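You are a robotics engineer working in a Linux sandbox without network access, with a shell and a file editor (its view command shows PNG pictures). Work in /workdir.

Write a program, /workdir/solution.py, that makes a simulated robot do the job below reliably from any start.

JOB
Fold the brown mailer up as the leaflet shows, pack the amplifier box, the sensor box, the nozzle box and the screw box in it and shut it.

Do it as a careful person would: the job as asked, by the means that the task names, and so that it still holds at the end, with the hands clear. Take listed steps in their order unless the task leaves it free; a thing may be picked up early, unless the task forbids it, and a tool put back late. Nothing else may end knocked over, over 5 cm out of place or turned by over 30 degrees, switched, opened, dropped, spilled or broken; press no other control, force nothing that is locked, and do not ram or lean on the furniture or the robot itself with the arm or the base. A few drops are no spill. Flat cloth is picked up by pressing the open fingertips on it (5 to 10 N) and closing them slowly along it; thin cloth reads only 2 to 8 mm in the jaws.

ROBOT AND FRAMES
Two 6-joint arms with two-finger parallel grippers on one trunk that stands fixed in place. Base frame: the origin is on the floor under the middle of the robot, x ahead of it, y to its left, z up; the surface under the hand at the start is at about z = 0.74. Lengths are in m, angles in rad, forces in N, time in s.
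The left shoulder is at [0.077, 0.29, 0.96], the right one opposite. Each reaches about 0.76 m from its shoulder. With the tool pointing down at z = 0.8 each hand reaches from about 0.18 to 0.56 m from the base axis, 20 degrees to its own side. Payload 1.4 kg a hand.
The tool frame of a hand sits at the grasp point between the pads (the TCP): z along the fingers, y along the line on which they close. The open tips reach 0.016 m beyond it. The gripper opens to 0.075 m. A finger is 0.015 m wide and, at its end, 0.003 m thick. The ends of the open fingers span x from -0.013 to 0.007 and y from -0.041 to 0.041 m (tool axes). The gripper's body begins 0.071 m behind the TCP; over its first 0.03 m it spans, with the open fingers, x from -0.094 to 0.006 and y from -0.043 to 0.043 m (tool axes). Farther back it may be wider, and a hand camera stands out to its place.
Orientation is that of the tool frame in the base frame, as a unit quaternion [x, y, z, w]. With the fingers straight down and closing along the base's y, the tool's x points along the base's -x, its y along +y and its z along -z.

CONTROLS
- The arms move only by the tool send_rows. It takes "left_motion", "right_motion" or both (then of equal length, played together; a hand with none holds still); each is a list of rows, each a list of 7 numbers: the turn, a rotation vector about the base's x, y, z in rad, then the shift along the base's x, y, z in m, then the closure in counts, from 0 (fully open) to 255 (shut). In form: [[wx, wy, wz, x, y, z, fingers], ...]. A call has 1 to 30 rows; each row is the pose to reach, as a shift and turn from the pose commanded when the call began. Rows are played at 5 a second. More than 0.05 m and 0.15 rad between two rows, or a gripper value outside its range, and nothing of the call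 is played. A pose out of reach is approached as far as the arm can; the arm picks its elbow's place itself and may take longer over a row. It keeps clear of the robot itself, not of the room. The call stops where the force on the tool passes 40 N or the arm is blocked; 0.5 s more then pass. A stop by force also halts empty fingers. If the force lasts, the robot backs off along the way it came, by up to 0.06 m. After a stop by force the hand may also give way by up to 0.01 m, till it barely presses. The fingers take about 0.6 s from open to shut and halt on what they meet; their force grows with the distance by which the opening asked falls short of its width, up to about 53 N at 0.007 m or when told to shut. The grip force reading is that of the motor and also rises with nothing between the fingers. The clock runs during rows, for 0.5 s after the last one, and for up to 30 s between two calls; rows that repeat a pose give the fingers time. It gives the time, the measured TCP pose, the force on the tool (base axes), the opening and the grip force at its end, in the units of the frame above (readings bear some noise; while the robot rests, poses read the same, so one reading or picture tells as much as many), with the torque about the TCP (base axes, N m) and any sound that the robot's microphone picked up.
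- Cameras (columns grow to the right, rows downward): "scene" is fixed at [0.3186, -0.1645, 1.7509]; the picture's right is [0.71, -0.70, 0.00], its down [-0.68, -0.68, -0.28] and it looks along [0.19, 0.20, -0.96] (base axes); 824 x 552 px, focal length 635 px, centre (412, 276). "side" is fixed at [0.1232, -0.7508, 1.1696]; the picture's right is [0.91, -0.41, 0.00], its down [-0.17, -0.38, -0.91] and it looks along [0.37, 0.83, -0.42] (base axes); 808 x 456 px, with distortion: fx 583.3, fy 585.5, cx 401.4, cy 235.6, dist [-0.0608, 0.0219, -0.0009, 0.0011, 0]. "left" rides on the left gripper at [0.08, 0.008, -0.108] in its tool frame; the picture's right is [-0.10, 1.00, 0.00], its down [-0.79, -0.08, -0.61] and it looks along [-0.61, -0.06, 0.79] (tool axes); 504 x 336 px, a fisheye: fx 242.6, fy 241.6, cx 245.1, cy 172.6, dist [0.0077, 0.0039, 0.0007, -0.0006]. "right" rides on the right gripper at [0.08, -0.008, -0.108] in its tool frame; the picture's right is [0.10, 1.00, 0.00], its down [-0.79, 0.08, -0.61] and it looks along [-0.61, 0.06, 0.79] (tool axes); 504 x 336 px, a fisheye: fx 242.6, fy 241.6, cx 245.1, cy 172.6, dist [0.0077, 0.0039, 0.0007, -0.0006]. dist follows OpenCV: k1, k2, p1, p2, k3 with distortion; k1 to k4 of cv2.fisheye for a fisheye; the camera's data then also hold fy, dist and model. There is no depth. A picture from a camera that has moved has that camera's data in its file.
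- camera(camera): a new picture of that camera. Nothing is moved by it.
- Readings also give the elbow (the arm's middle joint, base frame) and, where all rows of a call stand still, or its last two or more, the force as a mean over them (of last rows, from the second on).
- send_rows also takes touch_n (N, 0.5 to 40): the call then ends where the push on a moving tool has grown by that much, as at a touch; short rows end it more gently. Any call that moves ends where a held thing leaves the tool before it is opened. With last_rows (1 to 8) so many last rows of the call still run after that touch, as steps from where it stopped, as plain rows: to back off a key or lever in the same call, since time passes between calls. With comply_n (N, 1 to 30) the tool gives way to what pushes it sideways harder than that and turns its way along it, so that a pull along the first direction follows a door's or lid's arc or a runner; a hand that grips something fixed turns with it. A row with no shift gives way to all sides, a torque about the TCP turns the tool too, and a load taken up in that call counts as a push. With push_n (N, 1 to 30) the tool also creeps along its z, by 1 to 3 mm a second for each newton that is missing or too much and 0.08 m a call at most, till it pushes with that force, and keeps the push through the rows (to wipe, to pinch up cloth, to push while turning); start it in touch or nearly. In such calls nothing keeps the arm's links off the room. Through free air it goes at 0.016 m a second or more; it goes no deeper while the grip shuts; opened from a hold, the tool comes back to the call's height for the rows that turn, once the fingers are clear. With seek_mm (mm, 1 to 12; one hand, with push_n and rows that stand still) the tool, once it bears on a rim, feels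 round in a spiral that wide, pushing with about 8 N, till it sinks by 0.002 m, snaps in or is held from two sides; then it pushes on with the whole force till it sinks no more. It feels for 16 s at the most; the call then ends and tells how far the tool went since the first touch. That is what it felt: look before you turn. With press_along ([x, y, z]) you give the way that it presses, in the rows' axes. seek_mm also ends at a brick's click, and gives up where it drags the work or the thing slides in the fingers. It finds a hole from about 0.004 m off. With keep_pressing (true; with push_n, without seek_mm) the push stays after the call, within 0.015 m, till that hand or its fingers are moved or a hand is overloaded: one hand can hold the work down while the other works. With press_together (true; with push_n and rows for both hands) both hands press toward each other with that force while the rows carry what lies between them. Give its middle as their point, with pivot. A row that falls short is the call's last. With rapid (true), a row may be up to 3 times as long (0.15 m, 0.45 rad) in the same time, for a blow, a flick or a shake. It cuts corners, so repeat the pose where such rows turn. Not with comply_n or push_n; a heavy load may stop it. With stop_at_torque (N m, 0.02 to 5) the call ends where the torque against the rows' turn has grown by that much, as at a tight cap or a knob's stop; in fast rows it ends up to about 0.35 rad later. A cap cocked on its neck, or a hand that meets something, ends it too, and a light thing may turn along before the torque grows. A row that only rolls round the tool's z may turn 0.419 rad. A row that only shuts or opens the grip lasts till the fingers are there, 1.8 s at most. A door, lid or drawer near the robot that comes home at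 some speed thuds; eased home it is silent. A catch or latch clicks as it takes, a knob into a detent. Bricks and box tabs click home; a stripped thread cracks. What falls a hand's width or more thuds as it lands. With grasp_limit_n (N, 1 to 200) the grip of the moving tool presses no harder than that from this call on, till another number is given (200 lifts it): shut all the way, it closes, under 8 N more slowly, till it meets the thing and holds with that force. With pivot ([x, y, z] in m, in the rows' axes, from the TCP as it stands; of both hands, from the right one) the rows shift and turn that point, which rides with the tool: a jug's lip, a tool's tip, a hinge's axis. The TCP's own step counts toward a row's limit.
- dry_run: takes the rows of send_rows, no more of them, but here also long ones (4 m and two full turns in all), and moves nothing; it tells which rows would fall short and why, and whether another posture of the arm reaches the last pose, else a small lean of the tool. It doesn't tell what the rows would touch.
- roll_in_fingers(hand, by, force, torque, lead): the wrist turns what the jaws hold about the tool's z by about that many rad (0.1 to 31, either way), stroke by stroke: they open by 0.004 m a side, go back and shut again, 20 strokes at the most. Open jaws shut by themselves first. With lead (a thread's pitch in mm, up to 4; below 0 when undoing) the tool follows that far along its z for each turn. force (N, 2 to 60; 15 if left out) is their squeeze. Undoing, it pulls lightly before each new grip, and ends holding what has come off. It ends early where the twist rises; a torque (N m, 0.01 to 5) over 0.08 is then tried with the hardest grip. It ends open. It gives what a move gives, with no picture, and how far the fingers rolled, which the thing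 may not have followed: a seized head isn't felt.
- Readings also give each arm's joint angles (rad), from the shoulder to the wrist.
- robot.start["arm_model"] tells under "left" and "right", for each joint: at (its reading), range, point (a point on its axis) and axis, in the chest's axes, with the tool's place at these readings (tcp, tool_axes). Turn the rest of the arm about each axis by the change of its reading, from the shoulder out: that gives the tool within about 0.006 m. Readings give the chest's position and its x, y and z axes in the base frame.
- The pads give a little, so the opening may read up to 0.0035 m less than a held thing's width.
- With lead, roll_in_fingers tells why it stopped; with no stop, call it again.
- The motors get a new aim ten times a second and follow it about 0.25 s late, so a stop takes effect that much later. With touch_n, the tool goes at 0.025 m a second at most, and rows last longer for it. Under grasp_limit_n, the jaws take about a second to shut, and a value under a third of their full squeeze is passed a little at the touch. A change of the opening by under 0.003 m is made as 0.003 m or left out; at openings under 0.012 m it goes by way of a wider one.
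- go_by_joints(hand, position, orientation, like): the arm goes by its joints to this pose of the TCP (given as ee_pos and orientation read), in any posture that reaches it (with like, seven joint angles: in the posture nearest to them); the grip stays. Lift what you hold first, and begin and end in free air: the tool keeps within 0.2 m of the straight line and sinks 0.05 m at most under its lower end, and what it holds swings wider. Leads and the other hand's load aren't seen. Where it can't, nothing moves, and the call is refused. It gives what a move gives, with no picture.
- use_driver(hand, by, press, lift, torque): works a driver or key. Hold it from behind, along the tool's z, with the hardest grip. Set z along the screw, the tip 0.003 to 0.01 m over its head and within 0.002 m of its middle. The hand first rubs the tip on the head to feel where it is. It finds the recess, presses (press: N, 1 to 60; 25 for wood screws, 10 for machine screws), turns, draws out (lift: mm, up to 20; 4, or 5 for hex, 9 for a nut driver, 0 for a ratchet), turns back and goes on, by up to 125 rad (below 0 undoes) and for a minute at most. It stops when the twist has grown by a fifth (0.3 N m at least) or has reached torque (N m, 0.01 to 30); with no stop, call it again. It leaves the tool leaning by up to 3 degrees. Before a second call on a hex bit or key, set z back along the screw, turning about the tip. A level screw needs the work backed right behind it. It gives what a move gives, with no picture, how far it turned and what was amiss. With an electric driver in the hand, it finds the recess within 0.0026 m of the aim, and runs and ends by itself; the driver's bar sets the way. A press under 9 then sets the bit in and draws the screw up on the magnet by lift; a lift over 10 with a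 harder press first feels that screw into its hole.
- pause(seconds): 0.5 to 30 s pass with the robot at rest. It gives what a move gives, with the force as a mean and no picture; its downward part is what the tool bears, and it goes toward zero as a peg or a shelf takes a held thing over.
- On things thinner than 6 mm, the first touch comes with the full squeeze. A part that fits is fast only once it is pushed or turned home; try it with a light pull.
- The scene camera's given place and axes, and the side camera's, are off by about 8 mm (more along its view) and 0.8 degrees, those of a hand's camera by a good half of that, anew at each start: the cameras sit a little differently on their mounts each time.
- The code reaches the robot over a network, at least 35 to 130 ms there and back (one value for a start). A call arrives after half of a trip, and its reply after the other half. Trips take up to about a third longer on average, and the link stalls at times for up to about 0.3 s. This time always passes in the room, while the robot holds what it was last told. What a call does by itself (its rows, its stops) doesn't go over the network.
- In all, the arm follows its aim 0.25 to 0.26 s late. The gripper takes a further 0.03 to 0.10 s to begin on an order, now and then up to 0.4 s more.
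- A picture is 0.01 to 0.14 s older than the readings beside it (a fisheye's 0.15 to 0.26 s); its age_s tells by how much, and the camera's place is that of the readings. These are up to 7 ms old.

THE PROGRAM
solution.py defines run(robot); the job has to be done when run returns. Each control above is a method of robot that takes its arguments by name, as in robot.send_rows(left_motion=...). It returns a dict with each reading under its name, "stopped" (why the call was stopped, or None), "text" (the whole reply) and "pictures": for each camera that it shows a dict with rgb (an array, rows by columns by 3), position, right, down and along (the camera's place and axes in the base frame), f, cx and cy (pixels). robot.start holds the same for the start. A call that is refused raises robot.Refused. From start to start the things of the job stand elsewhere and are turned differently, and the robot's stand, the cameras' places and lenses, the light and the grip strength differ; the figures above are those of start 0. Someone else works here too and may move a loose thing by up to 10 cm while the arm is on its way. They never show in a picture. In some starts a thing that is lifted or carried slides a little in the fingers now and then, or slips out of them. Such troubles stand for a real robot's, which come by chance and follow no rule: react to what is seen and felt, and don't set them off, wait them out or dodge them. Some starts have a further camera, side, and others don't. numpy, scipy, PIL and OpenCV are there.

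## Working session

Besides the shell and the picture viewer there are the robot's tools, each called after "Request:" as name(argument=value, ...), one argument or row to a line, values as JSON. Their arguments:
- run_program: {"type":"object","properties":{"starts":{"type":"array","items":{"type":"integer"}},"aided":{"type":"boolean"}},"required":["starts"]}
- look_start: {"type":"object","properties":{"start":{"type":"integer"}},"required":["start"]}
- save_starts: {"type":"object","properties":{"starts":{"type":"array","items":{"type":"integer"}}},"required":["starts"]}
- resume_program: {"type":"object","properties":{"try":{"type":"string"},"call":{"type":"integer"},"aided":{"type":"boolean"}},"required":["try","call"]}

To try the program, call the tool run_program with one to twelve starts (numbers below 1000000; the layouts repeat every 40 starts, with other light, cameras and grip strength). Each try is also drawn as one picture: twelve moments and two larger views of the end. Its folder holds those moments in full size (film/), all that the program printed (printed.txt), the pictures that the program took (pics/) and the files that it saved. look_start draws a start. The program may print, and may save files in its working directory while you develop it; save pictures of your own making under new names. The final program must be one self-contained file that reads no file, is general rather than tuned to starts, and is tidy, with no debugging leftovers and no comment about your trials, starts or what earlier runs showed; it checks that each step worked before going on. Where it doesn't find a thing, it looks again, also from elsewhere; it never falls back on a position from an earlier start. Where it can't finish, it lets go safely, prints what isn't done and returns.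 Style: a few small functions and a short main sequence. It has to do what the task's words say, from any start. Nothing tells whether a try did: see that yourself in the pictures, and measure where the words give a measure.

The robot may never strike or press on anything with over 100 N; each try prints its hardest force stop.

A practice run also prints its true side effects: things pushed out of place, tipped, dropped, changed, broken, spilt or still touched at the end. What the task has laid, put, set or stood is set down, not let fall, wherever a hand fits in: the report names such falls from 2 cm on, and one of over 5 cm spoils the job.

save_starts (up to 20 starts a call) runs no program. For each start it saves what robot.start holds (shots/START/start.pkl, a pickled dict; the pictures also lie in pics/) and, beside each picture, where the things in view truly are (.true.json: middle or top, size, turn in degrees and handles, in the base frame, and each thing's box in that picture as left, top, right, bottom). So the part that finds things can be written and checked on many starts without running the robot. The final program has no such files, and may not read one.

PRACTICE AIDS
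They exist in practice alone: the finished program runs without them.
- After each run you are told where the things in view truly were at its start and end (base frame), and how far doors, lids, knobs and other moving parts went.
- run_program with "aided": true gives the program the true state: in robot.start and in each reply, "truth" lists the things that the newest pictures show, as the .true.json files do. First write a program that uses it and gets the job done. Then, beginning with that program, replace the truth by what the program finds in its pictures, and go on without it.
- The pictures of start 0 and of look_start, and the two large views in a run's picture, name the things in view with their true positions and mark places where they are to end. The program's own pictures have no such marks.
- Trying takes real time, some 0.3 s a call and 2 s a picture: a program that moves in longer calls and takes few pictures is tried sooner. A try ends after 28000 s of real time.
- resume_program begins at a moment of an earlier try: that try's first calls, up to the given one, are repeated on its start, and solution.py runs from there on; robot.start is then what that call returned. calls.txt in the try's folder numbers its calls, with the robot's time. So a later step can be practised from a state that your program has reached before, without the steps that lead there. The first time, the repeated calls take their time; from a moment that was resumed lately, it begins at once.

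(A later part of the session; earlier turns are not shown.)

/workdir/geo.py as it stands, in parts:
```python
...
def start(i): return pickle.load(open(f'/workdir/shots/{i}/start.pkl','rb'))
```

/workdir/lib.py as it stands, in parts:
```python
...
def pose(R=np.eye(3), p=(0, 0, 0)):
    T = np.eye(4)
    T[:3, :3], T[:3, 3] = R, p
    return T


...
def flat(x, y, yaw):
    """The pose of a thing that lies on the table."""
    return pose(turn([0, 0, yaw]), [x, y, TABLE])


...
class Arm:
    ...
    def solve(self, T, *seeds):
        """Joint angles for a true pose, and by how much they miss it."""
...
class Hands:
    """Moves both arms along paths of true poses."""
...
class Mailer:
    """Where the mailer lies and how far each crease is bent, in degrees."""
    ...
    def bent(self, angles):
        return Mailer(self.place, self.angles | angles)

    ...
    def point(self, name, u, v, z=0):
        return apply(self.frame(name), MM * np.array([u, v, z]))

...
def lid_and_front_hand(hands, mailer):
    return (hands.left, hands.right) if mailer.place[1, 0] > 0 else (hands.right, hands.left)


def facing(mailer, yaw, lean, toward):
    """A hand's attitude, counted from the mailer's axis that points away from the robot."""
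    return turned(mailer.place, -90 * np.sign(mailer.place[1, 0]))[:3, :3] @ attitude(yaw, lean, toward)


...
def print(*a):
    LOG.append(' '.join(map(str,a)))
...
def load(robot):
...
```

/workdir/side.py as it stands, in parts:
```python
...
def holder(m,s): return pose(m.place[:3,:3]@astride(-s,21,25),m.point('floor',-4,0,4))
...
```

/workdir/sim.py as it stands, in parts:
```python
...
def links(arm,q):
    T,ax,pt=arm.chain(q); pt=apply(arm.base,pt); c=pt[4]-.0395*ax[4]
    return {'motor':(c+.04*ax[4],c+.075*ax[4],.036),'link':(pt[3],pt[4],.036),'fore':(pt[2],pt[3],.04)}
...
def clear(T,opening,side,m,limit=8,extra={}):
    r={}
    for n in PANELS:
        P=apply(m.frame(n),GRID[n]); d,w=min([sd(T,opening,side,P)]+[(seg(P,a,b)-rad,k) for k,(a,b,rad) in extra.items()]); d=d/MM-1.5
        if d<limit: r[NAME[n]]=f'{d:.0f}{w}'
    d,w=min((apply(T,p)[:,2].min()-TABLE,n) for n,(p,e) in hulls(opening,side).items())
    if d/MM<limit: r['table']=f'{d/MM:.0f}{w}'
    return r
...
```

Request:
run_program(
  starts=[0],
)

```text
start 0: the program ran to its end; ended at 37 s after 120 calls; force stops 0; side effects: none; picture: runs/099_start0/film.png
truly, at the start (base frame, m): brown mailer middle [0.438, 0.002, 0.741], turned -85.0 degrees; amplifier box middle [0.579, 0.292, 0.749], turned 9.0 degrees; brown mailer inside top [0.442, 0.002, 0.743], turned -85.0 degrees; sensor box middle [0.473, 0.335, 0.749], turned 78.0 degrees; nozzle box middle [0.476, -0.351, 0.749], turned 4.0 degrees; screw box middle [0.606, -0.188, 0.749], turned -160.0 degrees; brown mailer left front ear middle [0.346, 0.107, 0.741], turned to -0.0 degrees (shut 90.0, open 0.0); brown mailer left wall top middle [0.423, 0.156, 0.741], turned to 0.0 degrees (shut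 90.0, open 0.0); brown mailer left outer wall middle [0.426, 0.124, 0.741], turned to -0.0 degrees (shut 90.0, open 0.0); brown mailer left inner wall middle [0.42, 0.187, 0.741], turned to 0.0 degrees (shut 90.0, open 0.0); brown mailer right front ear middle [0.367, -0.119, 0.741], turned to -0.0 degrees (shut 90.0, open 0.0); brown mailer front wall middle [0.355, -0.006, 0.741], turned to 0.0 degrees (shut 90.0, open 0.0); brown mailer right outer wall middle [0.449, -0.12, 0.741], turned to -0.0 degrees (shut 90.0, open 0.0); brown mailer right wall top middle [0.452, -0.153, 0.741], turned to 0.0 degrees (shut 90.0, open 0.0); brown mailer right inner wall middle [0.455, -0.184, 0.741], turned to 0.0 degrees (shut 90.0, open 0.0); brown mailer left back ear middle [0.508, 0.122, 0.741], turned to 0.0 degrees (shut 90.0, open 0.0)
truly, at the end (base frame, m): brown mailer middle [0.438, 0.002, 0.741], turned -85.0 degrees; amplifier box middle [0.579, 0.292, 0.749], turned 9.0 degrees; brown mailer inside top [0.442, 0.002, 0.743], turned -85.0 degrees; sensor box middle [0.473, 0.335, 0.749], turned 78.0 degrees; nozzle box middle [0.476, -0.351, 0.749], turned 4.0 degrees; screw box middle [0.606, -0.188, 0.749], turned -160.0 degrees; brown mailer left front ear middle [0.346, 0.107, 0.741], turned to -0.0 degrees (shut 90.0, open 0.0); brown mailer left wall top middle [0.423, 0.156, 0.741], turned to 0.0 degrees (shut 90.0, open 0.0); brown mailer left outer wall middle [0.426, 0.124, 0.741], turned to -0.0 degrees (shut 90.0, open 0.0); brown mailer left inner wall middle [0.42, 0.187, 0.741], turned to 0.0 degrees (shut 90.0, open 0.0); brown mailer right front ear middle [0.367, -0.119, 0.741], turned to -0.0 degrees (shut 90.0, open 0.0); brown mailer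 front wall middle [0.355, -0.006, 0.741], turned to 0.0 degrees (shut 90.0, open 0.0); brown mailer right outer wall middle [0.449, -0.12, 0.741], turned to -0.0 degrees (shut 90.0, open 0.0); brown mailer right wall top middle [0.452, -0.153, 0.741], turned to 0.0 degrees (shut 90.0, open 0.0); brown mailer right inner wall middle [0.455, -0.184, 0.741], turned to 0.0 degrees (shut 90.0, open 0.0); brown mailer left back ear middle [0.508, 0.122, 0.741], turned to 0.0 degrees (shut 90.0, open 0.0)
truly, parts that move: brown mailer left front ear turns from 90 (shut) to 0 (open) degrees: -0 at the start, -0 to -0 on the way, -0 at the end; brown mailer left wall top turns from 90 (shut) to 0 (open) degrees: 0 at the start, 0 to 0 on the way, 0 at the end; brown mailer left outer wall turns from 90 (shut) to 0 (open) degrees: -0 at the start, -0 to -0 on the way, -0 at the end; brown mailer left inner wall turns from 90 (shut) to 0 (open) degrees: 0 at the start, 0 to 0 on the way, 0 at the end; brown mailer right front ear turns from 90 (shut) to 0 (open) degrees: -0 at the start, -0 to -0 on the way, -0 at the end; brown mailer front wall turns from 90 (shut) to 0 (open) degrees: 0 at the start, 0 to 0 on the way, 0 at the end; brown mailer right outer wall turns from 90 (shut) to 0 (open) degrees: -0 at the start, -0 to -0 on the way, -0 at the end; brown mailer right wall top turns from 90 (shut) to 0 (open) degrees: 0 at the start, 0 to 0 on the way, 0 at the end
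right hand would fall short: row 12, 13, 14, 15, 16, 17, 18, 19, 20, 21, 22, 23, 24, 25, 26, 27, 28, 29, 30 (row 12: the arm would meet the other arm; short by 0.007 m and 0.0 rad; another posture of the arm reaches the last pose)
1 0.44 (25, 0, 0) [-16, -4, 4, 99, 99]
1 0.44 (35, 0, 0) [99, 99, 99, 99, 99]
1 0.44 (28, -25, 0) [36, 56, 99, 99, 99]
1 0.44 (37, -20, 0) [99, 99, 99, 99, 99]
1 0.44 (25, 0, 25) [99, 28, 44, 99, 99]
1 0.44 (25, 0, -25) [99, -16, -12, 56, 99]
1 0.39 (25, 0, 0) [99, 16, 16, 99, 99]
1 0.39 (35, 0, 0) [99, 99, 99, 99, 99]
1 0.39 (28, -25, 0) [99, 99, 99, 99, 99]
1 0.39 (37, -20, 0) [99, 99, 99, 99, 99]
1 0.39 (25, 0, 25) [99, 48, 99, 99, 99]
1 0.39 (25, 0, -25) [99, 0, 99, 99, 99]
-1 0.44 (25, 0, 0) [-16, -4, 4, 99, 99]
-1 0.44 (35, 0, 0) [99, 99, 99, 99, 99]
-1 0.44 (28, -25, 0) [32, 52, 99, 99, 99]
-1 0.44 (37, -20, 0) [99, 99, 99, 99, 99]
-1 0.44 (25, 0, 25) [99, 28, 40, 99, 99]
-1 0.44 (25, 0, -25) [99, -16, -12, 56, 99]
-1 0.39 (25, 0, 0) [99, 16, 12, 99, 99]
-1 0.39 (35, 0, 0) [99, 99, 99, 99, 99]
-1 0.39 (28, -25, 0) [99, 99, 99, 99, 99]
-1 0.39 (37, -20, 0) [99, 99, 99, 99, 99]
-1 0.39 (25, 0, 25) [99, 48, 99, 99, 99]
-1 0.39 (25, 0, -25) [99, 0, -4, 99, 99]
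```

```bash
cd /workdir; cat src/f_look.py; cat sim.py | head -50
```

```text
# ---------------------------------------------------------------- finding things

SIZES = {"amplifier": (84, 36), "sensor": (56, 38), "nozzle": (72, 28), "screw": (46, 34)}
COLOURS = {"amplifier": (175, 172, 168), "nozzle": (190, 155, 55), "screw": (50, 110, 65), "sensor": (45, 80, 145)}
GREY, BROWN, LABEL, PRINT = (118, 122, 128), (115, 88, 60), (190, 188, 184), (150, 148, 145)
BOX_HEIGHT = 0.018
TABLE_SIZE = np.array([0.445, 0.85])
SQUARE = np.array([(1, 1), (1, -1), (-1, -1), (-1, 1)]) / 2


def box_picture(name, ground, yaw, foot, cell):
    """How a box looks in a plan of its top, in which its foot appears shifted."""
    size = MM * np.array(SIZES[name])
    half = int((np.linalg.norm(size) / 2 + 0.004) / cell)
    picture = np.full((4 * (2 * half + 1),) * 2 + (3,), ground, np.uint8)
    top, label, text = (SQUARE * size * share @ turn([0, 0, yaw])[:2, :2].T for share in (1, 0.84, (0.7, 0.58)))
    for corners, colour in ((np.r_[top, top + foot], 0.65 * np.array(COLOURS[name])), (top, COLOURS[name]),
                            (label, LABEL), (text, PRINT)):
        hull = cv2.convexHull(np.int32(16 * (4 * (corners[:, ::-1] / cell + half) + 1.5)))
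        cv2.fillConvexPoly(picture, hull, tuple(map(float, colour)), shift=4)
    return cv2.resize(picture, None, fx=0.25, fy=0.25, interpolation=cv2.INTER_AREA).astype(np.float32)


def tints(rgb):
    """Brightness and two colour differences, on a scale on which the light only adds a constant."""
    return np.log(cv2.GaussianBlur(rgb, (0, 0), 0.7) + 8) @ np.float32([[0.3, 0.7, -0.6], [0.3, 0, 1.2], [0.3, -0.7, -0.6]])


def match_box(view, name, ground, low, high, cell, yaws):
    """The pose in a rectangle of the table at which the picture looks most like a box, and how much so."""
    xs, ys = (np.arange(a - 0.05, b + 0.05, cell) for a, b in zip(low, high))
    plan = tints(view.plan(view.rgb, xs, ys, TABLE + BOX_HEIGHT).astype(np.float32))
    sight = view.T[:3, 3] - np.r_[np.add(low, high) / 2, TABLE]
    best = -1, None
    for yaw in yaws:
        picture = box_picture(name, ground, yaw, BOX_HEIGHT * sight[:2] / sight[2], cell)
        near = cv2.dilate(np.uint8((picture != ground).any(2)), np.ones((2 * round(0.004 / cell) + 1,) * 2))
        scores = cv2.matchTemplate(plan, tints(picture), cv2.TM_CCOEFF_NORMED, mask=near if ground == BROWN else None)
        _, score, _, (j, i) = cv2.minMaxLoc(np.nan_to_num(scores, posinf=0))
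        if score > best[0]:
            best = score, flat(xs[i + len(picture) // 2], ys[j + len(picture) // 2], yaw)
    return best


def find_box(view, name, low, high, ground=GREY):
    """A box's pose and how well it is seen."""
    _, box = match_box(view, name, ground, low, high, 0.003, np.radians(np.arange(0, 180, 10)))
    return match_box(view, name, ground, box[:2, 3] - 0.005, box[:2, 3] + 0.005, MM,
                     yaw_of(box) + np.radians(np.arange(-12, 13, 1.5)))


def rises(grey):
    """How much a plan's brightness rises at each of its rows."""
    rise = np.clip(np.log(grey[4:] + 4) - np.log(grey[:-4] + 4), -0.5, 0.5)
    return np.pad((rise * (grey[4:] * grey[:-4] > 0)).mean(1), 2)


def find_table(grey, view, blank):
    """The table's part before the leaflet, as its near right and its far left corner."""
    cell, (x, y) = 0.002, blank[:2, 3]
    deep, wide = np.int32(np.round(TABLE_SIZE / cell))
    xs = x + np.arange(-0.3, TABLE_SIZE[0], cell)
    edge, foot = (rises(view.plan(grey, xs, y + np.arange(-half, half, cell))) for half in (0.38, 0.15))
    near = xs[np.argmax(edge[:-deep] + 0.3 * foot[deep:])]
    ys = y + np.arange(-0.6, 0.6, cell)
    sides = rises(view.plan(grey, near + np.arange(0.03, 0.55, cell), ys).T)
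    right = ys[np.argmax(sides[:-wide] - sides[wide:])]
    return np.array([near, right]), np.array([near, right]) + TABLE_SIZE


def work_places(table, blank):
    """Where the mailer is folded: first with its lid to one side, then with it away from the robot."""
    (near, right), (_, left) = table
    side = np.sign(blank[1, 0])
    y = np.clip([-0.06 * side, 0], right + 0.25, left - 0.25)
    return flat(np.clip(near + 0.19, 0.39, 0.44), y[0], side * np.pi / 2), flat(max(0.39, near + 0.1), y[1], 0)


def cover(view, solids, zoom=1):
    """The pixels that these convex solids hide."""
    mask = np.zeros(np.multiply(view.grey.shape, zoom), np.uint8)
    pixels = np.int32(16 * np.clip(zoom * view.project(np.concatenate(solids)) - 0.5, -5000, 5000))
    for corners in np.split(pixels, np.cumsum([len(solid) for solid in solids])[:-1]):
        cv2.fillConvexPoly(mask, cv2.convexHull(corners), 1, shift=4)
    return mask


def filled(card):
    """Count what is enclosed by card as card."""
    outlines, _ = cv2.findContours(np.uint8(card > 0), cv2.RETR_EXTERNAL, cv2.CHAIN_APPROX_SIMPLE)
    inside = cv2.drawContours(np.zeros(card.shape, np.uint8), outlines, -1, 1, cv2.FILLED)
    return np.where(cv2.erode(inside, np.ones((5, 5))), 1, card)


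def fit_mailer(view, card, expected, first):
    """Shift, turn and bend the expected mailer till it covers the card in the picture and nothing else.
    Returns how well it does so, and the mailer."""
    ears = [name for name in PANELS if "ear" in name[0]]
    names = ["back", "lid"] + ears
    names += [name for name in PANELS if name not in names and name != "floor"]
    if expected.angles["inner", 1] == expected.angles["inner", -1] == 90:
        names = ["back", "lid", "flap", ("wing", 1), ("wing", -1)]
    cost = np.array([1, 1, 2] + [0.3 if name in ears else {"lid": 1.5, "back": 10}.get(name, 4) for name in names])
    moves = list(np.eye(len(cost)))
    moves.insert(5, moves[3] - moves[4])
    card = cv2.resize(card, None, fx=2, fy=2)

    def shape(x):
        return Mailer(expected.place @ pose(turn([0, 0, x[2] / 150]), [x[0] * MM, x[1] * MM, 0]),
                      expected.angles | {name: expected.angles[name] + by for name, by in zip(names, x[3:])})

    def score(x):
        solids = shape(x).solids()
        if min(solid[:, 2].min() for solid in solids) < TABLE - 0.0015:
            return -np.inf
        mask = cover(view, solids, 2)
        return cv2.mean(card, mask)[0] * cv2.countNonZero(mask) / 4 - cost @ np.abs(x)

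    x = np.zeros(len(cost))
    best = score(x)
    for count, steps in (first, (10, (12, 6, 3, 1.5)), (None, (6, 3, 1.5, 0.7))):
        for step in steps:
            before = -np.inf
            while best > before + 3:
                before = best
                for move, by in product(moves[:count], (step, -step)):
                    while (new := score(x + by * move)) > best:
                        x, best = x + by * move, new
    return best, shape(x)


def search_mailer(view, card, place, shapes):
    """The best fit among these shapes and the share of the card that it explains. The search widens as
    long as that share is small. The first shape is the likeliest."""
    far, area, fits = (64, 32, 16, 8, 4, 2), max(1.0, card[card > 0].sum()), []
    searches = [(0, (6, (4, 2)), 0.95), (0, (3, far), 0.95), (0, (2, far[:4]), 0.88)]
    for yaw, first, enough in searches + [(yaw, (3, far), 0.88) for yaw in (40, -40, 80, -80)]:
        for angles in shapes:
            score, mailer = fit_mailer(view, card, Mailer(turned(place, yaw), angles), first)
            fits.append((score / area + 0.005 * (angles is shapes[0]), mailer))
        share, mailer = max(fits, key=lambda fit: fit[0])
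        if share > enough:
            break
    return share, mailer


def card_between(view, table, card):
    """For each pixel 1 where it is as brown as card and -1 where it is as grey as the table."""
    return np.float32(np.clip(4 * (view.brown - (table + card) / 2) / (card - table), -1, 1))


class Eye:
    """The calibrated scene camera, and what it has learnt of the room from its first picture."""

    def __init__(self, hands, view, blank):
        self.hands, self.T = hands, view.T
        self.table = low, high = find_table(view.grey * self.free(view), view, blank)
        self.places = work_places(self.table, blank)
        corners = (low + high + [0.2, 0]) / 2 + SQUARE * (high - low + [0.17, -0.03])
        top = cover(view, [np.c_[corners, np.full(4, TABLE)]]) > 0
        card = cover(view, Mailer(blank).solids())
        self.brown = np.median(view.brown[top & (card == 0)]), np.median(view.brown[card > 0])
        self.dark = np.where(top, -1.0, 0.5) * np.median(view.grey[card > 0])
        drawings = np.uint8(self.card(view) > -0.3) > cv2.dilate(card, np.ones((7, 7)))
        self.plain = 1 - cv2.dilate(np.uint8(drawings), np.ones((3, 3)))

    def free(self, view):
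        return 1 - cover(view, [solid for arm in self.hands.both for solid in arm.solids()])

    def card(self, view):
        return np.float32(np.clip((view.grey - self.dark) / 15, -1, card_between(view, *self.brown)))

    def view(self, arm=None):
        if arm:
            self.hands.pause()
            return View(self.hands.picture(arm.name), arm.true_pose() @ arm.lens)
        return View(self.hands.picture("scene"), self.T)

    def side_look(self, arm, place):
        """A slanting view from a hand's camera, and where it shows card against the table."""
        T = pose(attitude(-90 * arm.side, 27, -90 * arm.side), place[:3, 3] + [0, 0.17 * arm.side, 0.185])
        self.hands.travel({arm: [(T, OPEN)]})
        view = self.view(arm)
        park(self.hands, arm)
        low, high = self.table
        top = cover(view, [np.array(list(product(*np.linspace(low + 0.01, high - 0.01, 12).T, [TABLE])))]) > 0
        top &= view.grey > 0.35 * np.median(view.grey[top])
        table = np.median(view.brown[top])
        return view, top * card_between(view, table, max(table + 0.08, np.percentile(view.brown[top], 97)))

    def mailer(self, place, *shapes, from_side=False):
        """The mailer as it lies now, sought from this place. The hands' cameras look for it if the
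        scene camera fails, or if its height matters."""
        for arm in (None, *self.hands.both)[from_side:]:
            if arm:
                view, card = self.side_look(arm, place)
            else:
                view = self.view()
                card = self.card(view) * self.plain * self.free(view)
            share, mailer = search_mailer(view, filled(card), place, shapes)
            dbg_look(self, view, card, place, shapes, share, mailer, arm)
            if share > 0.78:
                return mailer
        raise Failed("the mailer does not look as it should")

    def boxes(self, names):
        """Where these boxes are on the table. The hands' cameras look for what the scene camera misses."""
        found, (low, high) = {}, self.table
        for arm in (None, *self.hands.both):
            if arm:
                self.hands.travel({arm: [pose(attitude(0, 5, 0), [0.42, 0.25 * arm.side, 1.0])]})
            view = self.view(arm)
            if arm:
                park(self.hands, arm)
            matches = {name: find_box(view, name, low, high + [0.1, 0]) for name in SIZES.keys() - found.keys()}
            for name, (score, box) in sorted(matches.items(), key=lambda match: -match[1][0]):
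                print('   box', name, '%.2f' % score, box[:2, 3] / MM)
                if score > 0.6 and all(gap(box, other)[0] > 0.025 for other in found.values()):
                    found[name] = box
            if found.keys() >= set(names):
                break
        return {name: found[name] for name in names if name in found}

    def packed(self, mailer, name):
        middle, reach = mailer.place[:2, 3], np.array([0.035, 0.065])
        score, box = find_box(self.view(), name, middle - reach, middle + reach, BROWN)
        print('   packed', name, '%.2f' % score, apply(inverse(mailer.place), box[:3, 3]) / MM)
        return score > 0.62
from lib import *
from scipy.spatial import ConvexHull
import pickle, itertools
def _box(x,y,z): return np.array(list(itertools.product(x,y,z)),float)
def _cyl(c,r,z): return np.array([(c+r*np.cos(a),r*np.sin(a),k) for a in np.arange(8)*np.pi/4 for k in z])
def solids(opening,side):
    out={}
    secs=[(0,-6,1.5),(-25,-27,5.5),(-52,-50,16),(-60,-68,20),(-72,-94,24),(-87,-94,24)]
    for s in (1,-1):
        for i,(a,b) in enumerate(zip(secs,secs[1:])):
            out[f'f{"+-"[s<0]}{i}']=np.array([(x,s*(opening/MM/2+y),z) for z,x0,t in (a,b) for x in (x0,5) for y in (0,t)])
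    out['body']=_box((-94,6),(-43,43),(-87,-117)); out['wrist']=_cyl(-44,30,(-117,-215))
    out['cam']=_box((66,98),(8*side-14,8*side+14),(-116,-152)); out['rod']=np.r_[_box((-20,),(-5,5),(-145,-158)),_box((70,),(8*side-5,8*side+5),(-126,-138))]
    return out
_c={}
def hulls(opening,side):
    k=(round(opening,4),side)
    if k not in _c: _c[k]={n:(p*MM,ConvexHull(p*MM).equations) for n,p in solids(opening,side).items()}
    return _c[k]
def _grid(poly,step=3):
    poly=np.array(poly,float); lo,hi=poly.min(0),poly.max(0)
    P=[(u,v) for u in np.arange(lo[0],hi[0],step*2) for v in np.arange(lo[1],hi[1],step*2) if within(poly*MM,np.array([u,v])*MM)>0]
    for a,b in zip(poly,np.roll(poly,-1,0)): P+=list(np.linspace(a,b,int(np.linalg.norm(b-a)/step)+2))
    return np.c_[np.array(P),np.full(len(P),1.5)]*MM
GRID={n:_grid(p[3]) for n,p in PANELS.items()}
NAME={v:k for k,v in KEYS.items()}|{'floor':'floor'}
def sd(T,opening,side,P):
    Q=apply(inverse(T),P); best=(9,'')
    for n,(p,e) in hulls(opening,side).items():
        d=(Q@e[:,:3].T+e[:,3]).max(1).min()
        if d<best[0]: best=(d,n)
    return best
def links(arm,q):
    T,ax,pt=arm.chain(q); pt=apply(arm.base,pt); c=pt[4]-.0395*ax[4]
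    return {'motor':(c+.04*ax[4],c+.075*ax[4],.036),'link':(pt[3],pt[4],.036),'fore':(pt[2],pt[3],.04)}
def seg(P,a,b):
    t=np.clip((P-a)@(b-a)/((b-a)@(b-a)),0,1); return np.linalg.norm(P-a-t[:,None]*(b-a),axis=1).min()
def clear(T,opening,side,m,limit=8,extra={}):
    r={}
    for n in PANELS:
        P=apply(m.frame(n),GRID[n]); d,w=min([sd(T,opening,side,P)]+[(seg(P,a,b)-rad,k) for k,(a,b,rad) in extra.items()]); d=d/MM-1.5
        if d<limit: r[NAME[n]]=f'{d:.0f}{w}'
    d,w=min((apply(T,p)[:,2].min()-TABLE,n) for n,(p,e) in hulls(opening,side).items())
    if d/MM<limit: r['table']=f'{d/MM:.0f}{w}'
    return r
def cloud(T,opening,side):
    P=[]
    for p,e in hulls(opening,side).values():
        for a,b in itertools.combinations(p,2): P+=list(np.linspace(a,b,4))
    return apply(T,np.array(P))
```

```bash
cd /workdir; cat src/h_sides.py
```

```text
# ---------------------------------------------------------------- ears and side walls, lid away from the robot

def astride(mailer, side, inward, forward):
    """The attitude of a hand that comes from one side, with its closing line across the side wall."""
    return mailer.place[:3, :3] @ turn([-side * np.radians(inward), 0, 0]) @ attitude(0, forward, 0)


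def aside(mailer, T, side, v=230, z=170):
    """A pose moved out to one side of the mailer and up."""
    u = apply(inverse(mailer.place), T[:3, 3])[0]
    return pose(T[:3, :3], apply(mailer.place, [u, side * v * MM, z * MM]))


def hold_floor(hands, mailer, arm, opening):
    """Press on the floor with spread fingers, which also keep the front and back wall from leaning in."""
    T = at(mailer.place, 0, 24 * arm.side, 4, -90 * arm.side, 40, -90 * arm.side)
    hands.travel({arm: [(aside(mailer, T, arm.side), SHUT), above(back_off(T, 60), 70), above(T, 25)]})
    hands.move({arm: [above(T, 18), opening, *landing(T), 15 * DOWN]}, speed=0.07)


def leave_floor(hands, mailer, arm):
    T = arm.goal
    hands.move({arm: [SLACK, above(T, 8), 0.02, above(back_off(T, 60), 70), aside(mailer, T, arm.side)]}, speed=0.15)


EAR_ARCS = {"front ear": [(-70, 90, 35, 90), (-30, 90, 35, 90), (15, 90, 35, 90), (60, 90, 38, 90), (95, 90, 42, 90),
                          (118, 90, 45, 85), (138, 90, 45, 80)],
            "back ear": [(-72, 0, 58, 90), (-30, 0, 58, 90), (15, 0, 58, 88), (60, 20, 56, 80), (95, 50, 54, 70),
                         (118, 72, 52, 63), (136, 82, 49, 59)]}


def fold_ear(hands, mailer, arm, name):
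    side, ear = arm.side, (name, arm.side)
    end = 1 if name == "back ear" else -1
    path = [touch(mailer.bent({ear: angle}), ear, (74 * end, 129 * side),
                  mailer.place[:3, :3] @ attitude(-yaw * side, lean, -toward * side), 2 * (angle > -50))
            for angle, yaw, lean, toward in EAR_ARCS[name]]
    first, last = shifted(path[0][0], along(mailer.place, 0.014 * end, 0.004 * side, 0)), path[3][0]
    hands.move({arm: [(aside(mailer, first, side, 210, 110), SHUT), aside(mailer, first, side, 170, 40), first]}, speed=0.15)
    hands.move({arm: path}, speed=0.08)
    hands.pause(15)
    hands.move({arm: [(path[-2][0], SLACK), path[-3][0], last]}, speed=0.06)
    hands.move({arm: [aside(mailer, last, side, 150, 45), aside(mailer, last, side, 200, 110)]}, speed=0.15)


def fold_ears(hands, mailer, arm):
    mailer, holder = Mailer(mailer.place, {"front": 82, "back": 82}), hands.other(arm)
    hold_floor(hands, mailer, holder, 0.071)
    for name in EAR_ARCS:
        fold_ear(hands, mailer, arm, name)
    leave_floor(hands, mailer, holder)


def right_walls(hands, mailer, arm):
    """Push the front and the back wall up till their ears stand on the floor."""
    side = arm.side
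    for wall, end, yaw, lean in (("front", -1, 90, 40), ("back", 1, 0, 68)):
        R = mailer.place[:3, :3] @ attitude(-yaw * side, lean, -90 * side)
        ready, near, home = (touch(mailer.bent({wall: angle}), wall, (90 * end, 76 * side), R, force)
                             for angle, force in ((45, 0), (75, 0), (94, 4)))
        first = shifted(ready[0], along(mailer.place, 0.005 * end, 0, 0.008))
        hands.move({arm: [(aside(mailer, first, side, 200, 110), SHUT), aside(mailer, first, side, 140, 50), first]}, speed=0.15)
        hands.move({arm: [near, home, home[0], (first, SLACK)]}, speed=0.05)
        hands.move({arm: [aside(mailer, first, side, 140, 50), aside(mailer, first, side, 200, 110)]}, speed=0.15)


def rolled(mailer, side, outer, bend):
    return mailer.bent({("outer", side): outer, ("top", side): bend / 2, ("inner", side): bend / 2})


def lift_path(mailer, side, top, squeeze):
    shapes = [rolled(mailer, side, a - min(0.3 * a, 8), 2 * min(0.3 * a, 8)) for a in (0, 4, 9, 15, 22, 30, 38, 46) if a <= top]
    return edge_lift(astride(mailer, side, 9, 16), side, shapes, ("inner", side), (-8, side * 214.5),
                     mailer.point("floor", -8, side * 93, 1.5), squeeze, 0.045)


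# The three creases' angles, how far from the last one the upper fingertip pushes, the opening,
# the hand's lean inward and forward, and the push.
HOOK = [(2, 0, 0, 66, 0, 52, 5, 0), (2, 0, 0, 40, 0, 54, 5, 0), (6, 0, 0, 18, 0, 56, 8, 0), (20, 3, 6, 18, 0, 58, 10, 2),
        (40, 5, 10, 18, 10, 58, 14, 2.5), (65, 5, 10, 18, 35, 58, 18, 3), (88, 8, 10, 18, 45, 58, 22, 4)]
TUCK = [(90, 25, 12, 18, 45, 56, 24, 8), (90, 50, 12, 18, 45, 48, 26, 8.5), (90, 75, 12, 18, 45, 35, 26, 9),
        (90, 95, 15, 19, 45, 22, 26, 9.5), (90, 92, 45, 24, 42, 8, 30, 5.5)]


def side_path(mailer, side, rows):
    path, inner = [], ("inner", side)
    for *angles, reach, opening, lean, forward, force in rows:
        shape = mailer.bent(dict(zip((("outer", side), ("top", side), inner), angles)))
        R = astride(mailer, side, lean, forward)
        tip = shape.point(inner, 0, side * (158 + reach))
        path.append((pose(R, tip + R[:, 1] * side * opening * MM / 2), opening * MM, force * shape.normal(inner)))
    return path


def tuck_side(hands, mailer, arm):
    """Roll the side flap over the ears. The other hand keeps the front and back wall out of its way."""
    path = side_path(mailer, arm.side, HOOK + TUCK)
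    first = shifted(path[0][0], along(mailer.place, 0, 0.012 * arm.side, 0))
    hands.travel({arm: [(above(first, 40), SHUT), above(first, 12)]})
    hands.move({arm: path[:-2]}, speed=0.07)
    for spread in (0.06, 0.065):
        hands.move({arm: [path[-3], *path[-3:]], hands.other(arm): [spread]}, speed=0.07)
        dbg(hands, 'tucked', (arm.name,))
        if tip_in(mailer, arm)[2] < 48:
            return
    raise Failed("the inner wall does not go in")


def seat_wall(hands, mailer, arm):
    """Pinch the double wall and press on it with the palm, till its tabs click into the floor."""
    def hand(u, z, forward):
        return pose(astride(mailer, arm.side, 0, forward), apply(mailer.place, MM * np.array([u, 90 * arm.side, z])))

    home, force, clicks = hand(42, 15, 52), 15, hands.clicks
    hands.move({arm: [(hand(18, 32, 40), 0.042, SLACK), hand(42, 28, 52), hand(42, 19, 52)], hands.other(arm): [0.04]}, speed=0.05)
    arm.bearing = PALM
    hands.move({arm: [SHUT, SLACK]})
    dbg(hands, 'pinched', (arm.name,))
    for grip in (7, 7, 7, 4, 12):
        try:
            hands.move({arm: [(home, force * DOWN), home, home, home]}, grasp_limit_n=grip)
            force += np.clip(36 - np.linalg.norm(arm.force), -4, 8)
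        except Stopped:
            force -= 4
        dbg(hands, 'pressed %.0f' % force, (arm.name,))
        if hands.clicks > clicks + 1:
            break
    hands.move({arm: [0.014, (hand(42, 20, 52), SLACK), 0.04, hand(10, 85, 40), aside(mailer, hand(0, 0, 30), arm.side)]},
               grasp_limit_n=200)
    arm.bearing = FINGERTIPS


def roll_side(hands, mailer, arm, clicks):
    """Fold one side wall, unless its tabs have been heard since there were so many clicks."""
    if hands.clicks > clicks:
        return
    side, holder, seen, mailer = arm.side, hands.other(arm), mailer.angles, Mailer(mailer.place)
    hold_floor(hands, mailer, holder, 0.04)
    hands.move({holder: [along(mailer.place, 0, 4 * side, -17)]})
    if seen["outer", side] < 28:
        if seen["inner", -side] < 45:
            right_walls(hands, mailer, arm)
        for top, squeeze in ((38, 9.5), (46, 9)):
            follow(hands, {arm: lift_path(mailer, side, top, squeeze)})
        dbg(hands, 'lifted', (arm.name,))
    tuck_side(hands, mailer, arm)
    seat_wall(hands, mailer, arm)
    leave_floor(hands, mailer, holder)
    check(hands.clicks > clicks, "the tabs have not clicked in")
```

```bash
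cd /workdir; cat > t10.py <<'EOF'
from sim import *
st=pickle.load(open('shots/0/start.pkl','rb'))
class R: start=st
H=Hands(R)
m=Mailer(flat(.44,-.04,np.pi/2),{'back':94,'lid':-23,('back ear',1):-45,('back ear',-1):-45}); holder,arm=lid_and_front_hand(H,m)
for (lean,toward,yaw) in ((25,0,0),(30,0,0),(32,0,0),(35,0,0),(25,0,25),(30,0,12),(30,-8,12),(32,-8,0)):
    for u,ang in ((-20,10),(-20,70),(9,120),(9,142)):
        T=pose(facing(m,yaw*holder.side,lean,toward*holder.side), m.point('floor',u,10*holder.side,4))
        r=clear(T,0,holder.side,m.bent({'front':ang}),20,links(holder,holder.solve(T)[0])); r.pop('floor',0)
        print((lean,toward,yaw),u,ang,r)
EOF
python3 t10.py
```

```text
(no output)
```

```bash
cd /workdir; ls shots | head -3; python3 t10.py 2>&1 | head -40; echo rc $?; tail -5 sim.py
```

```text
0
1
10
rc 0
            for T,o,s in hs:
                for p,_ in hulls(o,s).values(): cv2.polylines(img,[cv2.convexHull(pr(apply(T,p)))],True,(200,60,0) if s>0 else (0,130,0),1,cv2.LINE_AA)
            row.append(img)
        rows.append(np.hstack(row))
    cv2.imwrite(out,np.vstack(rows))
```

```bash
cd /workdir; sed -i 's/        print(/        say(/' t10.py; python3 t10.py 2>&1 | head -40
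```

```text
(25, 0, 0) -20 10 {'table': '2f+0'}
(25, 0, 0) -20 70 {'F': '17body', 'table': '2f+0'}
(25, 0, 0) 9 120 {'F': '11f-4', 'B': '13f+2', 'lid': '3body', 'Lw': '14body', 'table': '2f+0'}
(25, 0, 0) 9 142 {'F': '4f-1', 'B': '13f+2', 'lid': '3body', 'Lw': '14body', 'table': '2f+0'}
(30, 0, 0) -20 10 {'table': '2f+0'}
(30, 0, 0) -20 70 {'F': '14body', 'table': '2f+0'}
(30, 0, 0) 9 120 {'F': '9f-4', 'B': '11body', 'lid': '2body', 'Lw': '9body', 'table': '2f+0'}
(30, 0, 0) 9 142 {'F': '3f-1', 'B': '11body', 'lid': '2body', 'Lw': '9body', 'table': '2f+0'}
(32, 0, 0) -20 10 {'table': '1f+0'}
(32, 0, 0) -20 70 {'F': '13body', 'table': '1f+0'}
(32, 0, 0) 9 120 {'F': '9f-4', 'B': '10body', 'lid': '1body', 'Lw': '8body', 'table': '1f+0'}
(32, 0, 0) 9 142 {'F': '3f-1', 'B': '10body', 'lid': '1body', 'Lw': '8body', 'table': '1f+0'}
(35, 0, 0) -20 10 {'table': '1f+0'}
(35, 0, 0) -20 70 {'F': '11body', 'table': '1f+0'}
(35, 0, 0) 9 120 {'F': '8f-2', 'B': '8body', 'lid': '1body', 'Lw': '5body', 'table': '1f+0'}
(35, 0, 0) 9 142 {'F': '2f-1', 'B': '8body', 'lid': '1body', 'Lw': '5body', 'table': '1f+0'}
(25, 0, 25) -20 10 {'lid': '5body', 'flap': '18body', 'Rw': '16f+3', 'table': '2f+0'}
(25, 0, 25) -20 70 {'F': '20f-4', 'lid': '5body', 'flap': '18body', 'Rw': '16f+3', 'table': '2f+0'}
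(25, 0, 25) 9 120 {'F': '11f-3', 'B': '7f+1', 'lid': '-13body', 'flap': '13body', 'Lw': '11body', 'Rw': '13f+3', 'table': '2f+0'}
(25, 0, 25) 9 142 {'F': '3f-1', 'B': '7f+1', 'lid': '-13body', 'flap': '13body', 'Lw': '11body', 'Rw': '13f+3', 'table': '2f+0'}
(30, 0, 12) -20 10 {'table': '1f+0'}
(30, 0, 12) -20 70 {'F': '18body', 'Lfe': '19cam', 'table': '1f+0'}
(30, 0, 12) 9 120 {'F': '10f-2', 'B': '8body', 'lid': '-1body', 'flap': '10body', 'Lw': '7body', 'Rw': '19f+3', 'table': '1f+0'}
(30, 0, 12) 9 142 {'F': '3f-1', 'B': '8body', 'lid': '-1body', 'flap': '10body', 'Lw': '7body', 'Rw': '19f+3', 'table': '1f+0'}
(30, -8, 12) -20 10 {'B': '19body', 'lid': '14body', 'table': '1f+0'}
(30, -8, 12) -20 70 {'B': '19body', 'lid': '14body', 'table': '1f+0'}
(30, -8, 12) 9 120 {'F': '13f-4', 'B': '7body', 'lid': '-7body', 'flap': '11body', 'Lw': '3body', 'Rw': '14f+3', 'table': '1f+0'}
(30, -8, 12) 9 142 {'F': '5f-1', 'B': '7body', 'lid': '-7body', 'flap': '11body', 'Lw': '3body', 'Rw': '14f+3', 'table': '1f+0'}
(32, -8, 0) -20 10 {'B': '20body', 'lid': '20body', 'table': '1f+0'}
(32, -8, 0) -20 70 {'F': '16body', 'B': '20body', 'lid': '20body', 'table': '1f+0'}
(32, -8, 0) 9 120 {'F': '13f-4', 'B': '8body', 'lid': '-3body', 'flap': '19body', 'Lbe': '20cam', 'Lw': '3body', 'table': '1f+0'}
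(32, -8, 0) 9 142 {'F': '6f-1', 'B': '8body', 'lid': '-3body', 'flap': '19body', 'Lbe': '20cam', 'Lw': '3body', 'table': '1f+0'}
```

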